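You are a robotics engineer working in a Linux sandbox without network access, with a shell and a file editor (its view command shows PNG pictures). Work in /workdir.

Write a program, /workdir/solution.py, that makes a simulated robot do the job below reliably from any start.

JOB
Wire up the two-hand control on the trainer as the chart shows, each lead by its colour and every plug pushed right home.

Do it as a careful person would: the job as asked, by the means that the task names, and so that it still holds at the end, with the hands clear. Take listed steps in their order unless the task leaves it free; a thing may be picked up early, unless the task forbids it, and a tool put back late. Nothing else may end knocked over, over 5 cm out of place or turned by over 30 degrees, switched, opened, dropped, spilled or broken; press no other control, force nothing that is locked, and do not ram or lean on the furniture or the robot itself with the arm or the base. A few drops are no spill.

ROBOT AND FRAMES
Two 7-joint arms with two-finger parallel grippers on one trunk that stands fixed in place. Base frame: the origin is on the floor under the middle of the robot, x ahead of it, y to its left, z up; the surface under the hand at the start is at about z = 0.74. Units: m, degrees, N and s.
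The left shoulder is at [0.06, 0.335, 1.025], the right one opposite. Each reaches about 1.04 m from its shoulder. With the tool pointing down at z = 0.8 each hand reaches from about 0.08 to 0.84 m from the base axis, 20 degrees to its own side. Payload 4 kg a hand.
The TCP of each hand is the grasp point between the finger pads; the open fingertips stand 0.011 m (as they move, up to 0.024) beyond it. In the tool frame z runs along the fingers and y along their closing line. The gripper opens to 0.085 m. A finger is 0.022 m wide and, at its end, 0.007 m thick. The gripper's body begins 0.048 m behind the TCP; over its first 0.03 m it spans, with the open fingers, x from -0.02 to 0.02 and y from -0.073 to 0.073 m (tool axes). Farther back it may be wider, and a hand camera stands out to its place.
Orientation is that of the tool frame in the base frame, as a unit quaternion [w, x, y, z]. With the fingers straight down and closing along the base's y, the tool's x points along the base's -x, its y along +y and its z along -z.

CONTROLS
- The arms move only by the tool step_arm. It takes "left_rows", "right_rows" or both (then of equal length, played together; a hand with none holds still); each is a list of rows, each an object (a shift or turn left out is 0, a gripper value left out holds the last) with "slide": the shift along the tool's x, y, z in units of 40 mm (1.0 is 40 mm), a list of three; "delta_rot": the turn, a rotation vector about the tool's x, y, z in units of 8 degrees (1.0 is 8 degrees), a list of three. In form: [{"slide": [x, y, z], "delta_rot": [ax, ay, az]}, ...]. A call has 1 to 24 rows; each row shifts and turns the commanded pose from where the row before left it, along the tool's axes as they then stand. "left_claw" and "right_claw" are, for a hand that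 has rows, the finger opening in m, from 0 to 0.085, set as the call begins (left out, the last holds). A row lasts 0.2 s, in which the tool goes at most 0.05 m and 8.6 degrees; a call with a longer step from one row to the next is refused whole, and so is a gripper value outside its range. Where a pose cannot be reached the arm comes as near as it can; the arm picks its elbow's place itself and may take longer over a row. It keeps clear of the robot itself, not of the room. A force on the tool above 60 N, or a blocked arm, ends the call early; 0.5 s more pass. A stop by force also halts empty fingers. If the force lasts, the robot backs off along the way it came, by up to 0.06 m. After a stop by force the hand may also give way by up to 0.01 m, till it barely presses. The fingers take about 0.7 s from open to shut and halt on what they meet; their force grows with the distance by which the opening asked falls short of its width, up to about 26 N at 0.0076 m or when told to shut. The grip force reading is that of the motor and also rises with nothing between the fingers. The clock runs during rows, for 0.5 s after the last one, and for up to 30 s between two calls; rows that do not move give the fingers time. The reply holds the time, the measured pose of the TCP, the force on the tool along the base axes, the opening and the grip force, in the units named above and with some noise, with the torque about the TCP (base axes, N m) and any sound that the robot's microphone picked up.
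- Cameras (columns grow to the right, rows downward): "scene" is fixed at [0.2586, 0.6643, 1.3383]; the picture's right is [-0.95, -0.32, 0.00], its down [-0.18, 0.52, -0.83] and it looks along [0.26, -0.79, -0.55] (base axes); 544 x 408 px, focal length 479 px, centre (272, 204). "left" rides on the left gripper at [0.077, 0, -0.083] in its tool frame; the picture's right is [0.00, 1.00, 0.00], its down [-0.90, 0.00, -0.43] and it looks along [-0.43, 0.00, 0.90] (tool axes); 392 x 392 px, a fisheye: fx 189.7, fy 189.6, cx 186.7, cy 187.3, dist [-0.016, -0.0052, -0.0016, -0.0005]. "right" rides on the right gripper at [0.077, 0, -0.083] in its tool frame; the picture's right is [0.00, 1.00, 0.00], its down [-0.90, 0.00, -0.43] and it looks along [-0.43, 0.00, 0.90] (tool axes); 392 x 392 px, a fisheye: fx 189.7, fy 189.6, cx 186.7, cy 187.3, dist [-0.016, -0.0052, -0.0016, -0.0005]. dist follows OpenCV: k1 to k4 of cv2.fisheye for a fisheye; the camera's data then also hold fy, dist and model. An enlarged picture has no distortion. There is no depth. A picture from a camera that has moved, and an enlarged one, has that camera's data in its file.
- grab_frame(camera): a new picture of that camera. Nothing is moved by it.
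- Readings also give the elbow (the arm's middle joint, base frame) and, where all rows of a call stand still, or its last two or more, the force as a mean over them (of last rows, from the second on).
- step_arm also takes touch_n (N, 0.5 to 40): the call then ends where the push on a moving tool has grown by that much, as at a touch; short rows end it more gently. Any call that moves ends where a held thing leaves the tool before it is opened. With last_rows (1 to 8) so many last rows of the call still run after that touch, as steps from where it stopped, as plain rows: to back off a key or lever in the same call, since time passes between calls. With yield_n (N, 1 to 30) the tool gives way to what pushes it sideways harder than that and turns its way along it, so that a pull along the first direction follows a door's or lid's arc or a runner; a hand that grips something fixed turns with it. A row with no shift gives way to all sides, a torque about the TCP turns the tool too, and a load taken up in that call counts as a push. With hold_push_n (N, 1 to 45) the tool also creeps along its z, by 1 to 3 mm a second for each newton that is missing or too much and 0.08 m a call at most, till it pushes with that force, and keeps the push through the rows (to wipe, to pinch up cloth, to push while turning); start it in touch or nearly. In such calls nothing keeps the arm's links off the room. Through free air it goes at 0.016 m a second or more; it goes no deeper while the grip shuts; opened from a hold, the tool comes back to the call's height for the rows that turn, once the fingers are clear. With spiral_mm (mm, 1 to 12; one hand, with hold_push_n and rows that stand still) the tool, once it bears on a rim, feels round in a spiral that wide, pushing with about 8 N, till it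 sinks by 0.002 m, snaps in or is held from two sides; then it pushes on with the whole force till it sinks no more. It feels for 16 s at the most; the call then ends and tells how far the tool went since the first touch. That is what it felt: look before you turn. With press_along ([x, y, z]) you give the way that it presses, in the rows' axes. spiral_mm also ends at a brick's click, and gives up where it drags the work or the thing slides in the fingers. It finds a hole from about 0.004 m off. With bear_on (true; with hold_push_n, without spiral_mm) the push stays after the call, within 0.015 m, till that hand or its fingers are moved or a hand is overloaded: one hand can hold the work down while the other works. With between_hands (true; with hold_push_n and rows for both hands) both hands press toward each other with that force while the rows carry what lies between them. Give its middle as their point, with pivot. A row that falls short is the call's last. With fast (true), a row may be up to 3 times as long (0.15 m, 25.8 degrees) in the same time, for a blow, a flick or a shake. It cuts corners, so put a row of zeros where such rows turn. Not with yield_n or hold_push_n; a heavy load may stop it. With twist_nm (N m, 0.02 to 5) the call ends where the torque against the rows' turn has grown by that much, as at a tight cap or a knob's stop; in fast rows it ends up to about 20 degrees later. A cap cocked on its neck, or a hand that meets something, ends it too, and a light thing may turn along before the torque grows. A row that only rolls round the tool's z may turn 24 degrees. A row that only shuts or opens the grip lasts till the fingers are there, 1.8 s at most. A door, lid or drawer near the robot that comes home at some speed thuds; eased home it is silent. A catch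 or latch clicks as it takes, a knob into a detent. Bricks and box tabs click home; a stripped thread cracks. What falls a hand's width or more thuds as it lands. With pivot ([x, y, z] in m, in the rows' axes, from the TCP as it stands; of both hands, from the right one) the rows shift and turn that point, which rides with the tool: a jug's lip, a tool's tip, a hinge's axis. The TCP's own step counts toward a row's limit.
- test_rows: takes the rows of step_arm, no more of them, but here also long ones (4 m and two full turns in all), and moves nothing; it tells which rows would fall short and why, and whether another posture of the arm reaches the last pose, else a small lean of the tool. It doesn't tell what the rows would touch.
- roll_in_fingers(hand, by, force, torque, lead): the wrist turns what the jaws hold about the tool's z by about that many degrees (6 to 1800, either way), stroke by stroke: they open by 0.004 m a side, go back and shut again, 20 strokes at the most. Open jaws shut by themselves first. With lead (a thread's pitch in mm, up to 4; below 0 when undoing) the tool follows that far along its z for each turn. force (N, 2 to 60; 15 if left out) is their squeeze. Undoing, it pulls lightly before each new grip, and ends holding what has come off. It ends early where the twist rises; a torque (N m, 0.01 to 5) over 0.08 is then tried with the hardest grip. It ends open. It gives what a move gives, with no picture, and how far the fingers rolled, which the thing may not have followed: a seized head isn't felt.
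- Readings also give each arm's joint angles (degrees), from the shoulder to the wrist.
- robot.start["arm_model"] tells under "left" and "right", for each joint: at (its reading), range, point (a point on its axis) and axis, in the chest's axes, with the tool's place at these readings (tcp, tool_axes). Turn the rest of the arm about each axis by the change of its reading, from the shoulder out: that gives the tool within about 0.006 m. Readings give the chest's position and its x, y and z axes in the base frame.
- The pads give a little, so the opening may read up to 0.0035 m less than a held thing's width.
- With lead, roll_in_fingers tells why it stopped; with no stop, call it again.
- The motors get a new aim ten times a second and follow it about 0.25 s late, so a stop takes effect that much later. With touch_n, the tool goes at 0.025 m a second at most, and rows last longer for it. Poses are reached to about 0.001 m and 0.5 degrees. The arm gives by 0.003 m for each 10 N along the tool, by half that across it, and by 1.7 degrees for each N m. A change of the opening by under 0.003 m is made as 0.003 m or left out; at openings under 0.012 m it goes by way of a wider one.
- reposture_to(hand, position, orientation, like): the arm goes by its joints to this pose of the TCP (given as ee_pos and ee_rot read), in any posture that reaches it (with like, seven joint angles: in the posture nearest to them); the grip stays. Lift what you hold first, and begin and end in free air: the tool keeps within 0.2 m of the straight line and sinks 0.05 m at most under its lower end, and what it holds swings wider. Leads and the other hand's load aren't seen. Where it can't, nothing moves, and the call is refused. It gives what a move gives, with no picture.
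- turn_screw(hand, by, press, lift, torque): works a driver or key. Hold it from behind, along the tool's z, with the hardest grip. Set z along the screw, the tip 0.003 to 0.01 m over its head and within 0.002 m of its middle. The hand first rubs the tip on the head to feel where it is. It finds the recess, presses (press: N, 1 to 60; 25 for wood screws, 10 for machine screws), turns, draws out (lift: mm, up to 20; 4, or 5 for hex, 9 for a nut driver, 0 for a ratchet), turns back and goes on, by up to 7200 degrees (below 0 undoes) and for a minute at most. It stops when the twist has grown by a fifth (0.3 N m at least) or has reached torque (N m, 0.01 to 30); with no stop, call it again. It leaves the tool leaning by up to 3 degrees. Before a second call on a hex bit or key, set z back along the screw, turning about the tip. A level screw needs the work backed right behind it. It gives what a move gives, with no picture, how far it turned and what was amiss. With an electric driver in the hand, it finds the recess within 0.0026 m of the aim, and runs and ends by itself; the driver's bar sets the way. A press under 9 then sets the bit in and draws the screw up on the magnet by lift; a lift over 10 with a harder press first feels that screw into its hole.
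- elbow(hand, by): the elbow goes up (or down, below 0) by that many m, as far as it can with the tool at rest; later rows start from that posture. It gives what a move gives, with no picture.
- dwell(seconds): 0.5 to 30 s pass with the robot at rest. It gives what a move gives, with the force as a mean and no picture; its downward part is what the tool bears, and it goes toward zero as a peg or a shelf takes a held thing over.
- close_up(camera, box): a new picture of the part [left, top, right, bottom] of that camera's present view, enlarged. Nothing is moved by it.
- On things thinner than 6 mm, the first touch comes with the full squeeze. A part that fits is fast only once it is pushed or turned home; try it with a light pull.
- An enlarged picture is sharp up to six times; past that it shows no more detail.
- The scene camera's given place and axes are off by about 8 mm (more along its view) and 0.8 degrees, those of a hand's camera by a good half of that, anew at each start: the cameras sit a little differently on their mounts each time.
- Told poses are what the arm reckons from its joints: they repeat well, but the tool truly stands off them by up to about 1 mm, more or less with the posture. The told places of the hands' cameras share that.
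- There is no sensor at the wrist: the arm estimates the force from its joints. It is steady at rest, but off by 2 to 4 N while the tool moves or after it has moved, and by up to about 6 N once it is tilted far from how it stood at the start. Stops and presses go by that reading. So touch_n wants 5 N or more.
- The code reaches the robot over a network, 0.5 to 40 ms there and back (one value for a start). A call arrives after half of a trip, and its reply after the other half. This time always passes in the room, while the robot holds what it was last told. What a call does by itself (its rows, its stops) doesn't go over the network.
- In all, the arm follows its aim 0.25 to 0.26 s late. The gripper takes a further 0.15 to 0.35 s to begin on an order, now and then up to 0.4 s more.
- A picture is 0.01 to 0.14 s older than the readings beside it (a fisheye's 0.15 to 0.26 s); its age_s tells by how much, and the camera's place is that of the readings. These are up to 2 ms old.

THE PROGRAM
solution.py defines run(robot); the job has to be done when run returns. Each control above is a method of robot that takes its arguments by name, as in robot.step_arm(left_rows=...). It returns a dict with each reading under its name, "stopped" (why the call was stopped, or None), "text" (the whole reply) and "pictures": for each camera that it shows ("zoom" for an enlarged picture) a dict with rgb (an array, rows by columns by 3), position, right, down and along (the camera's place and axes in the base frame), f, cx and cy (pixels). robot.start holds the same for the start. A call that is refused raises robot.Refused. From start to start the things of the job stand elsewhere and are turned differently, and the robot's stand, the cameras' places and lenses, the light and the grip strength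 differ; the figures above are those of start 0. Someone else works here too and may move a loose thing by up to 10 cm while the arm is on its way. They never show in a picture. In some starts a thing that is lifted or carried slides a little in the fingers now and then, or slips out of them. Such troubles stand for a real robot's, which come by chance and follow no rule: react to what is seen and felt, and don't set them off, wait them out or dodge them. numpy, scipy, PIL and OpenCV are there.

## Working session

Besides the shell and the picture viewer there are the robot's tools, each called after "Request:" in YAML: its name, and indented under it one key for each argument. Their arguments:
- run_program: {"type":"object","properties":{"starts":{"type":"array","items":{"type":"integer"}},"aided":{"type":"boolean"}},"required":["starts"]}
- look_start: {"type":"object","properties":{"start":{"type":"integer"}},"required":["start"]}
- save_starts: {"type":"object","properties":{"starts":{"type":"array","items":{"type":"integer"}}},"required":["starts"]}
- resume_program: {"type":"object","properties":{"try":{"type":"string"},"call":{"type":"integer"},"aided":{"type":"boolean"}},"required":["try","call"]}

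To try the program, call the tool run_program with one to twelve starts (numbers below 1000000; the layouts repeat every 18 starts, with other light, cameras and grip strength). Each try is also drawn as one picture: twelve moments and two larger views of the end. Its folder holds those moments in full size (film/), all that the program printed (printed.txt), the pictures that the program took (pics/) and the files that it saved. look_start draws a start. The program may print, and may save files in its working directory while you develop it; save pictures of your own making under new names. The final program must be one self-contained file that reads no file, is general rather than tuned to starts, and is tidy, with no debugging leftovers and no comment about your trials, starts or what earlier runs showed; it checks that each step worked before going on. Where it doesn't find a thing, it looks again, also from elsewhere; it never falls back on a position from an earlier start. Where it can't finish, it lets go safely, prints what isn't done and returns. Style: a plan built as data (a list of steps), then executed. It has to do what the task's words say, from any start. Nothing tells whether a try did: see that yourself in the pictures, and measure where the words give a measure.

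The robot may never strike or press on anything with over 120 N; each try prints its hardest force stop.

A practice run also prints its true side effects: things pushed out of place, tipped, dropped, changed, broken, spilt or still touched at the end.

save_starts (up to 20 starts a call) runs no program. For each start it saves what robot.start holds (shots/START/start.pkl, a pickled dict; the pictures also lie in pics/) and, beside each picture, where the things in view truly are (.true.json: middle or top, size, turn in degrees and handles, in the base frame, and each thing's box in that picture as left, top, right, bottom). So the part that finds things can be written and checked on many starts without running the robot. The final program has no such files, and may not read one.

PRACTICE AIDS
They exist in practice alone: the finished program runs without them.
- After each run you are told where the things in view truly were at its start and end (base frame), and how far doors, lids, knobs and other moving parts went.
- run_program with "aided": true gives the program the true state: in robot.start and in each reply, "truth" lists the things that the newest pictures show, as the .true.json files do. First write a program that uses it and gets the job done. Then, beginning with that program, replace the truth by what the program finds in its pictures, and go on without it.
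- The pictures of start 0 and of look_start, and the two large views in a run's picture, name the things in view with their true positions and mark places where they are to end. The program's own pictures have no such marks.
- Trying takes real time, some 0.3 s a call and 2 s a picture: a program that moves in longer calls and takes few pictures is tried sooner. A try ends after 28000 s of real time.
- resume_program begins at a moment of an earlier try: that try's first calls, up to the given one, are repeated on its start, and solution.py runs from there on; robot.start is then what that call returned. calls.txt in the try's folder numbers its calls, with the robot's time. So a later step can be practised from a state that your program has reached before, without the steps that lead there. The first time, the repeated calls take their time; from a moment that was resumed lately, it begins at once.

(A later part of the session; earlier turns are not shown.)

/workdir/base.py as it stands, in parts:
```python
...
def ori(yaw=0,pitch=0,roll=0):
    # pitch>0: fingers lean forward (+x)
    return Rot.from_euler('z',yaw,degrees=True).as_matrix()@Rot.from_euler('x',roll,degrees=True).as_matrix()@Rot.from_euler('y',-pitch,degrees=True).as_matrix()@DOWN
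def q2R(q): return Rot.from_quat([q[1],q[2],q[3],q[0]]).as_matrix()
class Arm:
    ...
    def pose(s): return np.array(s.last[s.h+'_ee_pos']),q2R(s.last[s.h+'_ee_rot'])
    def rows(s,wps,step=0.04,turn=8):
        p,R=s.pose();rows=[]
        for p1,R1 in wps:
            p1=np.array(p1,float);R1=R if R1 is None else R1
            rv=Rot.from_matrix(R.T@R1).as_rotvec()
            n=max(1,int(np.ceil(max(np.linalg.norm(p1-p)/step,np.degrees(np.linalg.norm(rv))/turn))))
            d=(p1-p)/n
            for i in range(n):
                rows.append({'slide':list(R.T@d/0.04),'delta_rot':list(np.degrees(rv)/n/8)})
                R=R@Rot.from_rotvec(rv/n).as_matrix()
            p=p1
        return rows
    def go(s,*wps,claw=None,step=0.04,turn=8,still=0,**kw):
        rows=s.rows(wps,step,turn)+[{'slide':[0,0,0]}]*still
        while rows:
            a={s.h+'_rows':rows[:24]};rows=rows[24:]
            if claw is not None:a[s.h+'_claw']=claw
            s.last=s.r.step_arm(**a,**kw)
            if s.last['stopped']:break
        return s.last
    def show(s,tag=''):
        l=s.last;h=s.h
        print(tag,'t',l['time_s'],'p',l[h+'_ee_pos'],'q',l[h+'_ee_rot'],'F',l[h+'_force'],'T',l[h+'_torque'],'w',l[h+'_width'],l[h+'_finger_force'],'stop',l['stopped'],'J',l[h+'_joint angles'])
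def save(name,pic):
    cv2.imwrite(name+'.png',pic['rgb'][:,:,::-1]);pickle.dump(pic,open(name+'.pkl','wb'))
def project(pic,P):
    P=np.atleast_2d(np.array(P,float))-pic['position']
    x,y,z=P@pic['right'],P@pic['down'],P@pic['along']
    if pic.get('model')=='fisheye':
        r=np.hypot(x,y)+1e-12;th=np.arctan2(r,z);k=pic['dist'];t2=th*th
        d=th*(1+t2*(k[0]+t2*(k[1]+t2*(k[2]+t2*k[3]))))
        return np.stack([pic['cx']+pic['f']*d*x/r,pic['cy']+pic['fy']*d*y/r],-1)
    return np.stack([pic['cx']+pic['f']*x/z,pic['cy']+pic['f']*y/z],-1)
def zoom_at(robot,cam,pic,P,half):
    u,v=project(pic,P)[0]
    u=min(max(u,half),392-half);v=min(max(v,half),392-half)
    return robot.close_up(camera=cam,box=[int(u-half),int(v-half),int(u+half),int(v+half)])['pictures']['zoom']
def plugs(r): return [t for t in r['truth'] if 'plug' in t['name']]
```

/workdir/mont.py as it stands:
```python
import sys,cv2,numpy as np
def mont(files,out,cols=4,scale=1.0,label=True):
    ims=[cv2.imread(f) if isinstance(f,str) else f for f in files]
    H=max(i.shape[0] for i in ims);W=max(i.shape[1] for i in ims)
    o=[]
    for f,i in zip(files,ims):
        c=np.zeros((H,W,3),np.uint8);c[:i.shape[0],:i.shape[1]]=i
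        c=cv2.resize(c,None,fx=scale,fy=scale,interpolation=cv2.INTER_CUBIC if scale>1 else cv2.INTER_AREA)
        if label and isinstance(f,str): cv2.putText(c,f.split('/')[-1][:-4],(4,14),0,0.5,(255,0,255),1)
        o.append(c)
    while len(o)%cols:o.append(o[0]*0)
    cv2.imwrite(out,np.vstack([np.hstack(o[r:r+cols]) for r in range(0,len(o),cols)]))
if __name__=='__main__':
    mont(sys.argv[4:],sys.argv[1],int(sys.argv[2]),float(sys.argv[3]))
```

View /workdir/v/m.png

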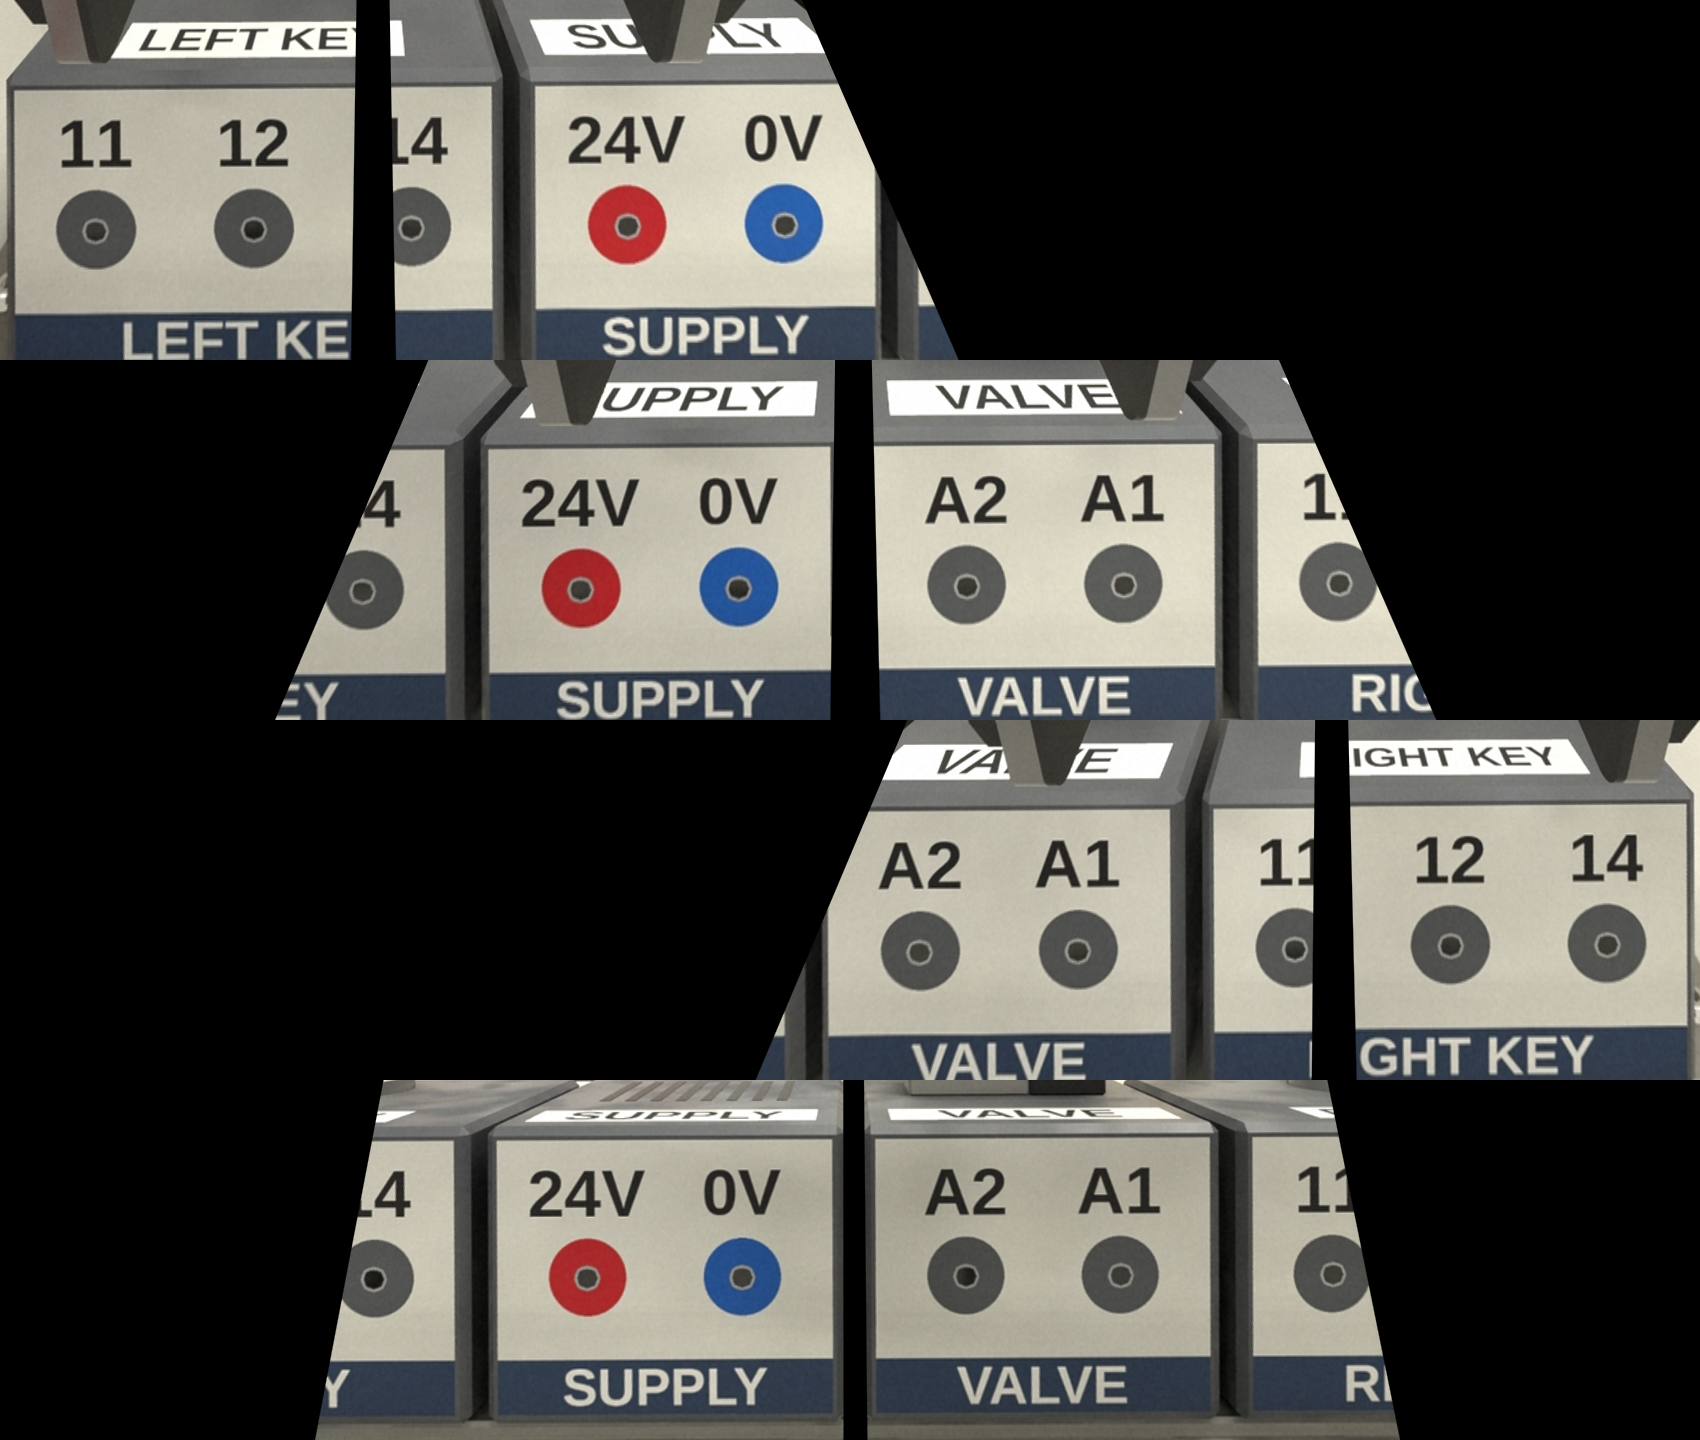

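```bash
cd /workdir; cat > geo.py <<'EOF'
from base import *
import glob,re
from scipy.optimize import least_squares
def rect(pic,o,ex,ey,w,h,res):
    xs=(np.arange(w)-(w-1)/2)*res;ys=(np.arange(h)-(h-1)/2)*res
    P=o+xs[None,:,None]*ex+ys[:,None,None]*ey
    uv=project(pic,P.reshape(-1,3)).reshape(h,w,2).astype(np.float32)
    return cv2.remap(pic['rgb'],uv[...,0],uv[...,1],cv2.INTER_LINEAR)
lines=[l for l in open('runs/003_start0/printed.txt')][:7]
poses=[(np.array(eval(re.search(r'p (\[.*?\])',l).group(1))),q2R(eval(re.search(r'q (\[.*?\])',l).group(1)))) for l in lines]
S0=np.array([.1835,.1475,.1115,.0655,.0295,-.0295,-.0655,-.1115,-.1475,-.1835])
obs=[]
for f in sorted(glob.glob('runs/003_start0/c?_?.pkl')+glob.glob('runs/003_start0/c?.pkl')):
    p=pickle.load(open(f,'rb'));n=int(f.split('/c')[1][0])
    o=np.array([0.625,-0.0195,0.78]);res=0.00025
    im=rect(p,o,np.array([0,-1.,0]),np.array([0,0,-1.]),1900,360,res)
    g=im.min(2);valid=im.max(2)>0
    m=(g<0.68*np.percentile(g[valid],80))&valid
    k,lab,st,cen=cv2.connectedComponentsWithStats(m.astype(np.uint8))
    for i in range(1,k):
        x,y,w,h,a=st[i]
        if 60<w<90 and 60<h<90 and abs(w-h)<8:
            c=max(cv2.findContours((lab==i).astype(np.uint8),cv2.RETR_EXTERNAL,cv2.CHAIN_APPROX_NONE)[0],key=len)
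            (cx,cy),(A,B),_=cv2.fitEllipse(c)
            if abs(cv2.contourArea(c)/(np.pi*A*B/4)-1)>0.01 or abs(A-B)>5: continue
            P=o+np.array([0,-(cx-949.5)*res,-(cy-179.5)*res])
            j=np.argmin(abs(S0-(P[1]+0.0195)))
            obs.append((p,n,j,project(p,P)[0],f));print(f[-8:],j,P.round(4),round(A*res,4),round(B*res,4))
def cam(p,n,d):
    t,R=poses[n];q=dict(p);q['position']=p['position']+R@d[:3]
    M=Rot.from_rotvec(R@d[3:6]).as_matrix()
    for a in ['right','down','along']:q[a]=M@p[a]
    return q
def res(x,obs):
    r=[]
    for p,n,j,uv,f in obs:
        r+=list((project(cam(p,n,x[:6]),[x[6],x[8+j],x[7]])[0]-uv)/p['f']*180)
    return np.array(r)
for name,ob in [('zoom',[o for o in obs if '_' in o[4][-8:]]),('fish',[o for o in obs if '_' not in o[4][-8:]])]:
    s=least_squares(res,np.r_[np.zeros(6),0.63,0.775,S0-0.0195],args=(ob,),x_scale=0.001)
    x=s.x;print(name,x[:3]*1000,np.degrees(x[3:6]),x[6:8],(x[8:]+0.0195).round(4),np.diff(x[8:]).round(4),s.fun.std())
    if name=='zoom':
        for o,r in zip(ob,s.fun.reshape(-1,2)):print(o[4][-8:],o[2],r.round(2))
EOF
python3 geo.py | tail -48
```

```text
c5_1.pkl 3 [0.625  0.0405 0.7768] 0.0182 0.0184
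0/c6.pkl 4 [0.625  0.0054 0.7797] 0.018 0.0186
0/c6.pkl 5 [ 0.625  -0.0474  0.7799] 0.0178 0.0185
0/c6.pkl 6 [ 0.625  -0.0839  0.7801] 0.0178 0.0184
0/c6.pkl 7 [ 0.625  -0.1339  0.7804] 0.0175 0.018
0/c6.pkl 8 [ 0.625  -0.1704  0.7805] 0.0172 0.0178
0/c6.pkl 9 [ 0.625  -0.2067  0.7807] 0.0171 0.0175
0/c6.pkl 3 [0.625  0.042  0.7794] 0.0179 0.0187
0/c6.pkl 2 [0.625  0.0924 0.7791] 0.0174 0.0181
0/c6.pkl 1 [0.625  0.1291 0.7788] 0.0174 0.0178
0/c6.pkl 0 [0.625  0.1659 0.7787] 0.0174 0.0175
c6_0.pkl 6 [ 0.625  -0.0833  0.7806] 0.0178 0.018
c6_0.pkl 5 [ 0.625  -0.0469  0.7804] 0.0179 0.0181
c6_1.pkl 3 [0.625  0.0425 0.78  ] 0.0181 0.0182
c6_1.pkl 4 [0.625  0.0059 0.7802] 0.018 0.0181
zoom [ 2.74363721  1.38152225 -0.73281662] [-0.0072054   0.10772762  0.38934244] [0.61941488 0.77993076] [ 0.1833  0.1473  0.1109  0.0618  0.0259 -0.026  -0.062  -0.1114 -0.1467
 -0.1827] [-0.036  -0.0364 -0.0491 -0.036  -0.0519 -0.0359 -0.0494 -0.0353 -0.036 ] 0.15070616124906808
c0_0.pkl 4 [ 0.1  -0.17]
c0_0.pkl 3 [ 0.   -0.18]
c0_1.pkl 1 [-0.   -0.08]
c0_1.pkl 0 [-0.   -0.08]
c1_0.pkl 6 [ 0.02 -0.25]
c1_0.pkl 5 [-0.04 -0.27]
c1_1.pkl 3 [-0.16 -0.22]
c1_1.pkl 4 [-0.21 -0.21]
c2_0.pkl 9 [-0.   -0.29]
c2_0.pkl 8 [-0.   -0.29]
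c2_1.pkl 6 [-0.2   0.01]
c2_1.pkl 5 [-0.16  0.02]
c3_0.pkl 5 [0.16 0.45]
c3_1.pkl 4 [0.11 0.45]
c4_0.pkl 7 [-0.08  0.09]
c4_0.pkl 5 [-0.01  0.02]
c4_0.pkl 6 [0.06 0.05]
c4_1.pkl 3 [0.09 0.01]
c4_1.pkl 4 [ 0.02 -0.01]
c4_1.pkl 2 [ 0.01 -0.02]
c5_0.pkl 7 [ 0.1  -0.04]
c5_0.pkl 5 [ 0.01 -0.02]
c5_0.pkl 6 [ 0.06 -0.02]
c5_1.pkl 4 [-0.02  0.05]
c5_1.pkl 3 [0.01 0.03]
c6_0.pkl 6 [0.05 0.28]
c6_0.pkl 5 [0.02 0.27]
c6_1.pkl 3 [0.09 0.13]
c6_1.pkl 4 [0.02 0.19]
fish [ 2.14827659  1.23355611 -1.06658607] [-0.16563116  0.04993944  0.26817281] [0.61952622 0.78035387] [ 0.1832  0.1472  0.1112  0.0618  0.0259 -0.026  -0.0618 -0.1111 -0.147
 -0.1829] [-0.036  -0.036  -0.0494 -0.036  -0.0519 -0.0358 -0.0493 -0.0359 -0.0359] 0.1913720253020993
```

```bash
cd /workdir; python3 - <<'EOF'
s=open('base.py').read()
s=s.replace("p,R=s.pose();rows=[]","p,R=s.p,s.R;rows=[]").replace("            p=p1\n        return rows","            p=p1\n        s.p,s.R=p,R\n        return rows")
s=s.replace("            if s.last['stopped']:break\n","            if s.last['stopped']:\n                s.p,s.R=s.pose();break\n")
s=s.replace("def save(","""    def by(s,d,**kw): return s.go((s.p+np.array(d),s.R),**kw)
def save(""")
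open('base.py','w').write(s)
EOF
cat base.py > solution.py; cat >> solution.py <<'EOF'
def run(robot):
    L=Arm(robot,'left');R=Arm(robot,'right')
    R.go(([0.40,-0.40,1.05],ori()))
    sc=robot.start['pictures']['scene']
    L.go(([0.552,0.134,0.80],ori(-4,0)),claw=0.03);L.show()
    L.go(([0.552,0.134,0.7655],ori(-4,0)),step=0.015,still=2);L.show()
    L.go(still=4,claw=0.0);L.show()
    y=-0.0195+0.1115
    L.go(([0.56,0.134,0.80],ori(0,0)),([0.585,y,0.799],ori(0,0)),still=2);L.show()
    r=robot.grab_frame(camera='left');f=r['pictures']['left'];save('g0',f);print([t for t in plugs(r) if 'black' in t['name']])
    save('g1',robot.close_up(camera='left',box=[150,235,214,299])['pictures']['zoom'])
    for i in range(24):
        L.by([0.001,0,0],still=2);L.show(i)
        if i%4==3: save('h%02d'%i,robot.close_up(camera='left',box=[150,235,214,299])['pictures']['zoom'])
        if abs(L.last['left_force'][0])>30:break
    save('h50',zoom_at(robot,'scene',sc,[0.60,y,0.80],50))
    L.go(still=4,claw=0.03);L.show()
    L.by([0,0,0.06]);L.by([-0.03,0,0])
    r=robot.grab_frame(camera='left');f=r['pictures']['left'];save('h51',f);print([t for t in plugs(r) if 'black' in t['name']])
    save('h52',zoom_at(robot,'left',f,[0.61,y,0.78],32))
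    save('h53',zoom_at(robot,'scene',sc,[0.60,y,0.80],40))
EOF
```

```text
(no output)
```

Request:
run_program:
  starts: [0]
  aided: true

```text
start 0: the program ran to its end; ended at 40 s after 44 calls; force stops 0; side effects: none; picture: runs/004_start0/film.png
truly, at the start (base frame, m): red patch lead middle [0.52, 0.237, 0.743]; red patch plug middle [0.605, 0.206, 0.746], turned -83.0 degrees; red patch plug middle [0.595, 0.286, 0.746], turned -83.0 degrees; black patch lead middle [0.453, 0.04, 0.743]; black patch plug middle [0.554, 0.134, 0.746], turned -94.0 degrees; black patch plug middle [0.541, -0.066, 0.746], turned -94.0 degrees; yellow patch lead middle [0.484, -0.303, 0.743]; yellow patch plug middle [0.533, -0.379, 0.746], turned -121.0 degrees; yellow patch plug middle [0.574, -0.311, 0.746], turned -121.0 degrees; blue patch lead middle [0.397, -0.125, 0.743]; blue patch plug middle [0.481, -0.134, 0.746], turned -75.0 degrees; blue patch plug middle [0.466, -0.076, 0.746], turned -76.0 degrees; right trainer key middle [0.675, -0.167, 0.822], slid to -0.0 (shut 0.0, open 0.004); left trainer key middle [0.675, 0.128, 0.822], slid to -0.0 (shut 0.0, open 0.004)
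truly, at the end (base frame, m): red patch lead middle [0.52, 0.237, 0.743]; red patch plug middle [0.605, 0.206, 0.746], turned -83.0 degrees; red patch plug middle [0.595, 0.286, 0.746], turned -83.0 degrees; black patch lead middle [0.478, 0.024, 0.752]; black patch plug middle [0.607, 0.092, 0.78], turned -90.0 degrees; black patch plug middle [0.541, -0.066, 0.746], turned -92.0 degrees; yellow patch lead middle [0.484, -0.303, 0.743]; yellow patch plug middle [0.533, -0.379, 0.746], turned -121.0 degrees; yellow patch plug middle [0.574, -0.311, 0.746], turned -121.0 degrees; blue patch lead middle [0.397, -0.125, 0.743]; blue patch plug middle [0.481, -0.134, 0.746], turned -75.0 degrees; blue patch plug middle [0.466, -0.076, 0.746], turned -76.0 degrees; left trainer key middle [0.675, 0.128, 0.822], slid to -0.0 (shut 0.0, open 0.004); wiring chart middle [0.826, 0.006, 0.873], turned -87.0 degrees; right trainer key middle [0.675, -0.167, 0.822], slid to -0.0 (shut 0.0, open 0.004)
truly, parts that move: right trainer key slides from 0 (shut) to 4 (open) mm: -0 at the start, -0 to -0 on the way, -0 at the end; left trainer key slides from 0 (shut) to 4 (open) mm: -0 at the start, -0 to -0 on the way, -0 at the end
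None J [11.6, 54.3, -24.8, 72.6, 23.4, 58.3, 140.6]
13 t 24.9 p [0.5959, 0.092, 0.7992] q [-0.003, 0.002, 1.0, 0.0] F [-7.3, 0.9, 2.0] T [0.07, -0.29, -0.14] w 0.0129 26.5 stop None J [11.6, 54.3, -24.8, 72.4, 23.4, 58.4, 140.7]
14 t 26.0 p [0.5983, 0.0921, 0.7992] q [-0.002, 0.002, 1.0, 0.0] F [-6.5, 0.6, 1.0] T [0.1, -0.46, -0.11] w 0.0129 26.0 stop None J [11.5, 54.6, -24.7, 71.9, 23.4, 58.6, 140.8]
15 t 27.1 p [0.5983, 0.0921, 0.7992] q [-0.002, 0.002, 1.0, 0.0] F [-6.4, 0.5, 1.0] T [0.11, -0.47, -0.11] w 0.0129 25.5 stop None J [11.5, 54.6, -24.7, 71.9, 23.4, 58.6, 140.9]
16 t 28.2 p [0.5988, 0.0919, 0.7992] q [-0.003, 0.002, 1.0, 0.0] F [-8.3, 0.9, 1.4] T [0.11, -0.48, -0.11] w 0.0129 26.3 stop None J [11.5, 54.7, -24.8, 71.6, 23.4, 58.9, 141.0]
17 t 29.3 p [0.5993, 0.0919, 0.7992] q [-0.003, 0.001, 1.0, 0.001] F [-10.6, 1.6, 2.0] T [0.17, -0.46, -0.08] w 0.0129 26.2 stop None J [11.6, 54.8, -24.8, 71.3, 23.4, 59.2, 141.0]
18 t 30.4 p [0.5998, 0.0918, 0.7991] q [-0.003, 0.001, 1.0, 0.001] F [-11.8, 2.0, 3.6] T [0.17, -0.48, -0.07] w 0.0129 25.8 stop None J [11.6, 54.8, -24.7, 71.3, 23.4, 59.2, 141.0]
19 t 31.6 p [0.6001, 0.0919, 0.7992] q [-0.005, 0.002, 1.0, 0.001] F [-13.2, 1.9, 2.7] T [0.2, -0.51, -0.04] w 0.0129 26.0 stop None J [11.6, 55.0, -24.8, 70.9, 23.3, 59.5, 141.2]
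20 t 32.7 p [0.6006, 0.0918, 0.7993] q [-0.005, 0.002, 1.0, 0.001] F [-15.0, 2.0, 4.4] T [0.16, -0.43, -0.08] w 0.0129 26.1 stop None J [11.6, 55.1, -24.8, 70.8, 23.3, 59.6, 141.3]
21 t 33.8 p [0.6007, 0.0918, 0.7993] q [-0.005, 0.002, 1.0, 0.001] F [-15.5, 2.1, 4.6] T [0.15, -0.44, -0.09] w 0.0129 26.0 stop None J [11.6, 55.1, -24.8, 70.7, 23.3, 59.7, 141.3]
22 t 34.9 p [0.6011, 0.0917, 0.7994] q [-0.006, 0.002, 1.0, 0.002] F [-17.2, 2.6, 5.5] T [0.19, -0.42, -0.05] w 0.0129 25.7 stop None J [11.6, 55.2, -24.8, 70.4, 23.3, 60.0, 141.3]
23 t 36.0 p [0.605, 0.0917, 0.7993] q [-0.004, 0.001, 1.0, 0.001] F [-12.5, 1.3, 4.4] T [0.31, -0.37, 0.0] w 0.0129 26.4 stop None J [11.6, 55.4, -24.8, 69.9, 23.4, 59.9, 141.5]
 t 38.4 p [0.605, 0.0917, 0.7993] q [-0.004, 0.001, 1.0, 0.001] F [-3.3, -1.3, 0.2] T [0.24, -0.42, -0.06] w 0.03 0.1 stop None J [11.6, 55.4, -24.8, 70.0, 23.4, 59.9, 141.4]
[{'name': 'black patch plug', 'centre': [0.607, 0.092, 0.78], 'size': [0.013, 0.013, 0.054], 'yaw': -90.0, 'tilt': 90, 'foot_top_z': [0.773, 0.787]}, {'name': 'black patch plug', 'centre': [0.541, -0.066, 0.746], 'size': [0.013, 0.013, 0.054], 'yaw': -92.0, 'tilt': 90, 'foot_top_z': [0.74, 0.753]}]
```

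```bash
cd /workdir; cut -c1-150 runs/004_start0/printed.txt | head -19; python3 mont.py v/m.png 4 1 runs/004_start0/[gh]*.png
```

```text
 t 3.8 p [0.5524, 0.1331, 0.7991] q [0.001, 0.036, 0.999, 0.001] F [-1.4, 0.3, 0.2] T [-0.04, -0.23, -0.09] w 0.0296 0.1 stop None J [6.9, 48.5, -25.9
 t 5.3 p [0.552, 0.1337, 0.7656] q [0.001, 0.036, 0.999, 0.002] F [-2.5, -0.5, 0.1] T [0.04, -0.42, -0.08] w 0.0296 0.1 stop None J [7.9, 51.3, -23.9,
 t 7.7 p [0.552, 0.1337, 0.7657] q [0.001, 0.036, 0.999, 0.002] F [-2.4, -0.5, 0.1] T [0.04, -0.41, -0.07] w 0.0129 25.3 stop None J [7.9, 51.3, -23.9
 t 9.2 p [0.5853, 0.0917, 0.7986] q [0.0, 0.001, 1.0, -0.001] F [-1.8, -0.9, 0.1] T [0.15, -0.26, -0.02] w 0.0129 26.1 stop None J [11.6, 53.1, -24.7,
[{'name': 'black patch plug', 'centre': [0.587, 0.092, 0.78], 'size': [0.013, 0.013, 0.054], 'yaw': -90.0, 'tilt': 90, 'foot_top_z': [0.773, 0.786]}, 
0 t 10.3 p [0.586, 0.0921, 0.7985] q [0.0, 0.001, 1.0, -0.001] F [-1.6, -1.2, 0.3] T [0.21, -0.21, -0.14] w 0.0129 25.5 stop None J [11.6, 53.2, -24.7
1 t 11.5 p [0.587, 0.0918, 0.7988] q [0.0, 0.001, 1.0, -0.001] F [-1.4, -1.0, -0.1] T [0.2, -0.15, -0.15] w 0.0129 26.2 stop None J [11.6, 53.2, -24.7
2 t 12.6 p [0.588, 0.0922, 0.7987] q [0.0, 0.001, 1.0, -0.001] F [-1.2, -0.9, 0.1] T [0.17, -0.09, -0.23] w 0.0129 25.9 stop None J [11.5, 53.3, -24.7
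3 t 13.7 p [0.5891, 0.0914, 0.7987] q [0.0, 0.001, 1.0, -0.001] F [-0.9, -0.6, 0.1] T [0.07, -0.13, -0.09] w 0.0129 25.7 stop None J [11.6, 53.5, -24.
4 t 14.8 p [0.5899, 0.0918, 0.7986] q [0.0, 0.001, 1.0, -0.001] F [-0.9, -0.9, 0.0] T [0.15, -0.2, -0.1] w 0.0129 25.9 stop None J [11.6, 53.6, -24.7,
5 t 15.9 p [0.5911, 0.0921, 0.7984] q [0.0, 0.001, 1.0, -0.001] F [-1.3, -0.5, -0.5] T [0.05, -0.31, -0.14] w 0.0129 25.6 stop None J [11.5, 53.6, -24
6 t 17.0 p [0.5922, 0.0915, 0.7986] q [0.0, 0.001, 1.0, -0.001] F [-1.6, -0.5, -0.1] T [0.07, -0.22, -0.16] w 0.0129 25.7 stop None J [11.6, 53.8, -24
7 t 18.1 p [0.5931, 0.0918, 0.7991] q [0.001, 0.001, 1.0, -0.001] F [-2.4, 0.2, 0.8] T [0.04, -0.21, -0.13] w 0.0129 25.5 stop None J [11.6, 53.8, -24
8 t 19.3 p [0.5936, 0.0918, 0.7991] q [0.0, 0.001, 1.0, 0.0] F [-3.8, 1.0, 0.9] T [0.06, -0.27, -0.14] w 0.0129 25.1 stop None J [11.6, 53.9, -24.7, 7
9 t 20.4 p [0.5939, 0.0918, 0.7991] q [-0.001, 0.001, 1.0, 0.0] F [-4.3, 1.2, 1.0] T [0.05, -0.28, -0.11] w 0.0129 25.8 stop None J [11.6, 54.0, -24.7
10 t 21.5 p [0.5946, 0.092, 0.7992] q [-0.001, 0.001, 1.0, 0.0] F [-5.1, 0.9, 1.6] T [0.05, -0.27, -0.16] w 0.0129 25.7 stop None J [11.6, 54.1, -24.7
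11 t 22.6 p [0.5948, 0.092, 0.7993] q [-0.002, 0.001, 1.0, 0.0] F [-5.8, 1.1, 1.7] T [0.02, -0.27, -0.16] w 0.0129 25.8 stop None J [11.6, 54.2, -24.7
12 t 23.8 p [0.5956, 0.092, 0.7992] q [-0.003, 0.002, 1.0, 0.0] F [-6.9, 0.7, 1.9] T [0.07, -0.3, -0.15] w 0.0129 25.5 stop None J [11.6, 54.3, -24.8,
13 t 24.9 p [0.5959, 0.092, 0.7992] q [-0.003, 0.002, 1.0, 0.0] F [-7.3, 0.9, 2.0] T [0.07, -0.29, -0.14] w 0.0129 26.5 stop None J [11.6, 54.3, -24.8
```

View /workdir/v/m.png

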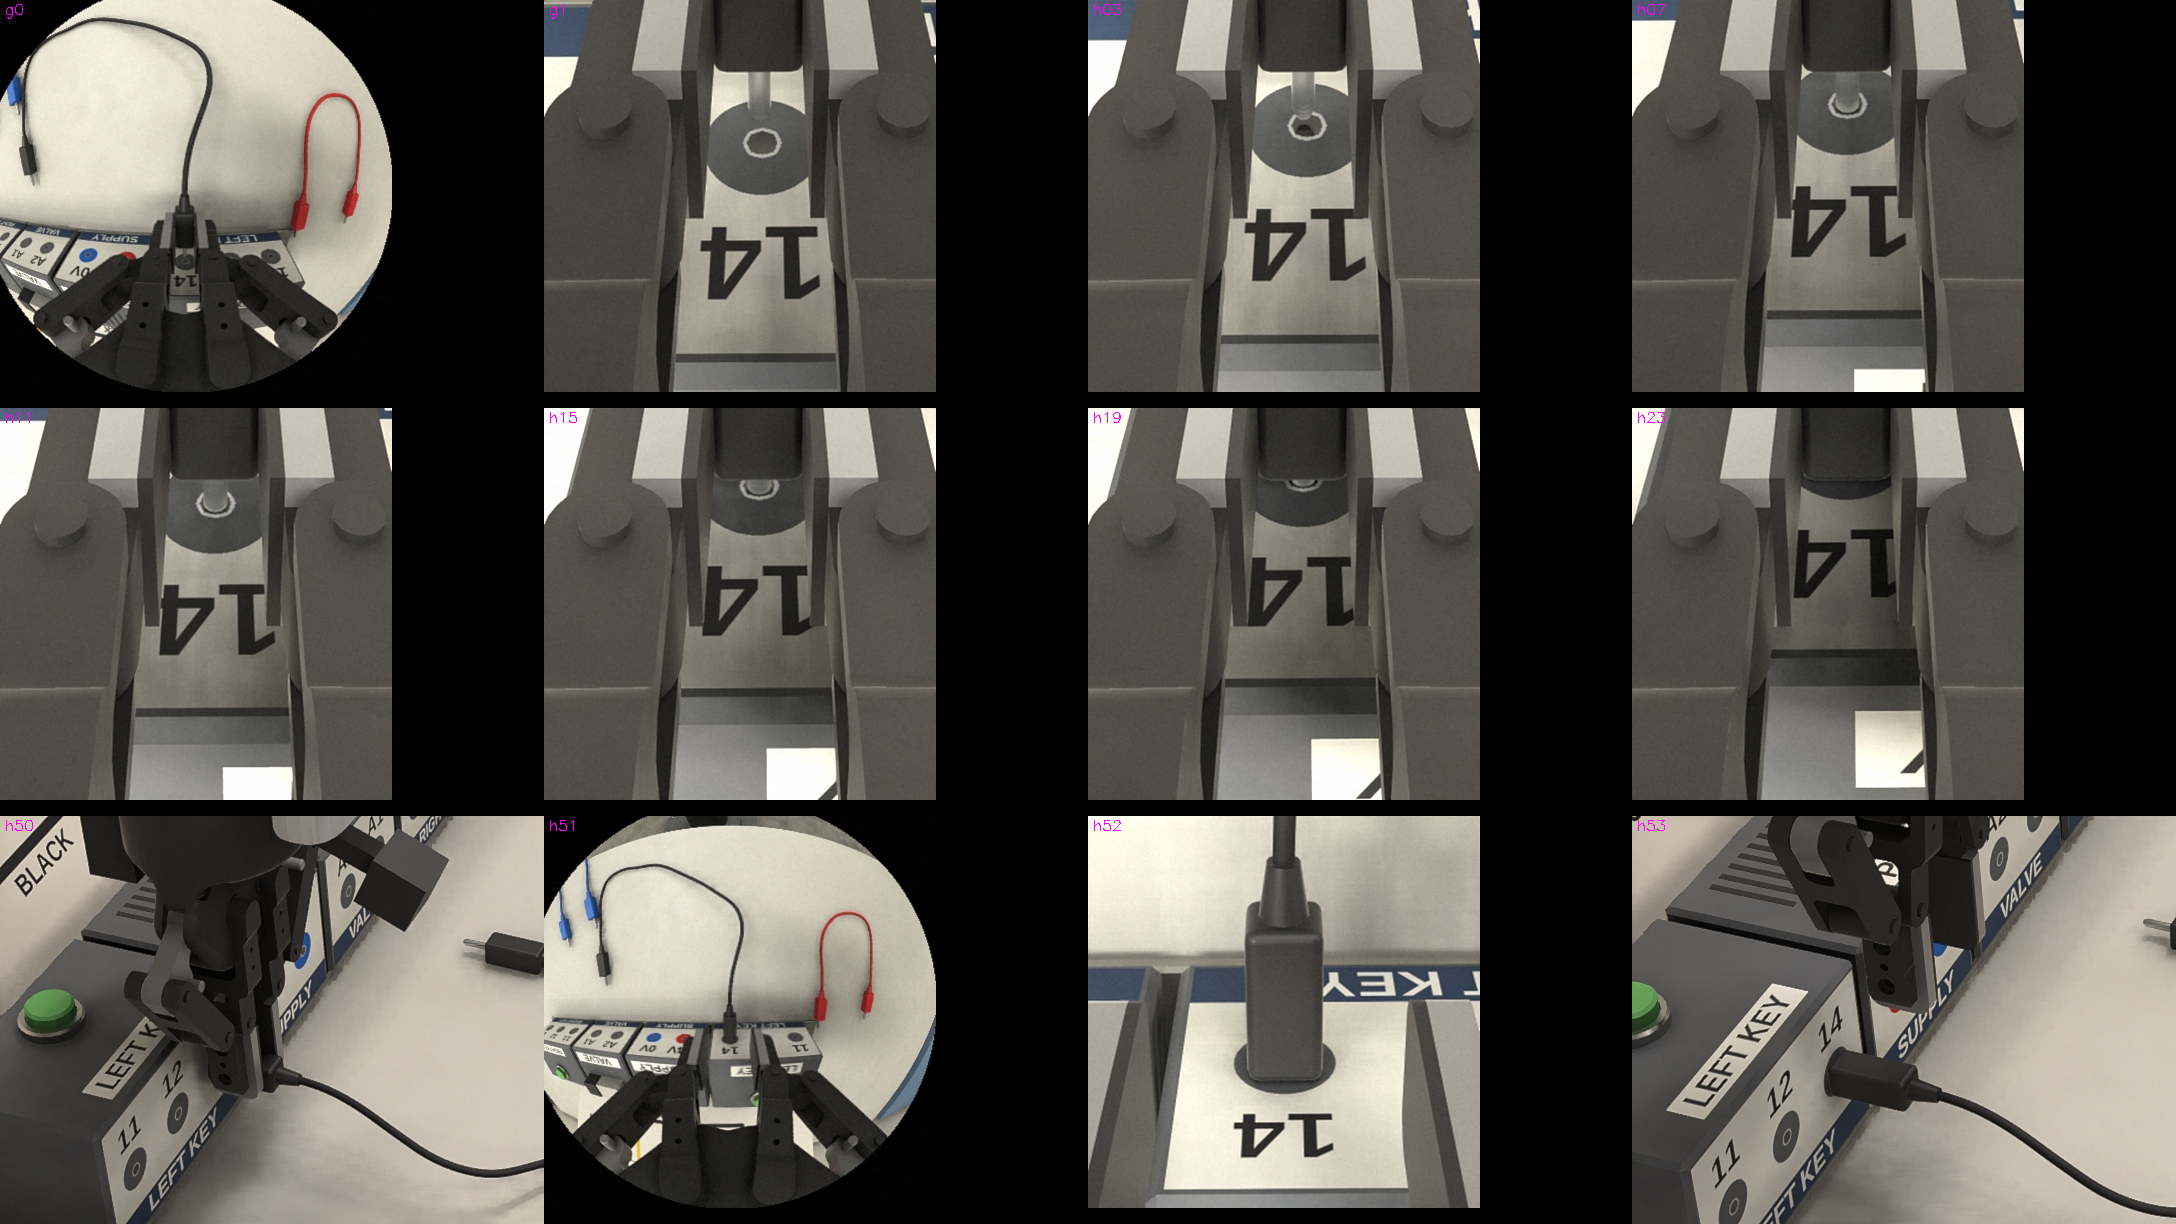

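```bash
cd /workdir; cat base.py > solution.py; cat >> solution.py <<'EOF'
S=dict(L11=.1835,L14=.1115,V24=.062,V0=.026,A2=-.026,A1=-.062,R11=-.1115,R14=-.1835)
PLAN=[('blue','V0','A2'),('red','L11','V24'),('yellow','A1','R14'),('black','L14','R11')]
def run(robot):
    A={h:Arm(robot,h) for h in ['left','right']}
    park={'left':[0.38,0.42,1.02],'right':[0.38,-0.42,1.02]}
    T=robot.start['truth']
    keys=[t['centre'] for t in T if 'key' in t['name']]
    X=keys[0][0]-0.055;Y=np.mean([k[1] for k in keys])
    for h in A:A[h].go((park[h],ori()))
    cur=None;n=0
    for col,sa,sb in PLAN:
        todo=[sa,sb]
        for k in range(2):
            h='left' if col=='red' else 'right' if col=='yellow' else (cur or 'left')
            if cur and cur!=h:A[cur].go((park[cur],ori()))
            cur=h;a=A[h]
            a.go(([X-0.10,Y+(S[sa]+S[sb])/2*1.6,0.92],ori()))
            r=robot.grab_frame(camera=h);save('s%d'%n,r['pictures'][h]);n+=1
            P=[t for t in plugs(r) if t['name'].startswith(col) and not (t['centre'][0]>X-0.02 and t['centre'][2]>0.775)]
            P.sort(key=lambda t:-t['centre'][1])
            if k==0:
                d=[np.hypot(t['centre'][0]-X,t['centre'][1]-Y-S[s]) for t,s in zip(P,todo)]
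                my=np.mean([t['centre'][1] for t in P])-Y-(S[sa]+S[sb])/2
                i=1 if my>0 else 0
                t=P[i];s=todo.pop(i)
            else: t=P[0];s=todo[0]
            c=np.array(t['centre']);yaw=(t['yaw']+90+180)%360-180
            print(col,s,'rel',(c-[X,Y+S[s],0.7465]).round(3),'yaw',yaw,'tilt',t.get('tilt'))
            u=np.array([np.cos(np.radians(yaw)),np.sin(np.radians(yaw)),0])
            g=c-0.003*u+[0,0,0.019]
            a.go((g+[0,0,0.10],ori(yaw)),(g+[0,0,0.03],ori(yaw)),claw=0.03)
            a.go((g,ori(yaw)),step=0.01,touch_n=12)
            if a.last['stopped']:a.show('  descent')
            a.go(still=4,claw=0.0)
            if abs(a.last[h+'_width']-0.013)>0.001:a.show('  grip')
            tgt=np.array([X-0.030-0.005,Y+S[s],0.799])
            up=g*[1,1,0]+[0,0,0.825]
            a.go((up,ori(yaw)),(tgt+[-0.02,0,0.026],ori()),(tgt+[-0.02,0,0],ori()),(tgt,ori()),step=0.02,still=2)
            p,_=a.pose();a.by(tgt-p,still=2)
            f0=a.last[h+'_force']
            a.by([0.013,0,0],step=0.002,still=2);print('  in',round(a.pose()[0][0]-X,4),np.subtract(a.last[h+'_force'],f0).round(1),a.last['text'].split('chest axes')[1][50:])
            if a.last[h+'_force'][0]-f0[0]<-13: print('  MISS')
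            a.by([0.016,0,0],step=0.002,still=2);print('  home',round(a.pose()[0][0]-X,4),np.subtract(a.last[h+'_force'],f0).round(1),[l for l in a.last['text'].split('\n') if 'sound' in l or 'hear' in l or 'click' in l])
            p,_=a.pose();a.by([p[0]-a.p[0],0,0],step=0.004)
            a.go(still=3,claw=0.026)
            a.by([-0.002,0,0.06],step=0.02)
    a.go(([X-0.12,Y,0.90],ori(0,10)))
    r=robot.grab_frame(camera=h);save('s%d'%n,r['pictures'][h])
    for t in plugs(r):print(t['name'],(np.array(t['centre'])-[X,Y,0.78]).round(3),t['yaw'],t.get('tilt'))
EOF
```

```text
(no output)
```

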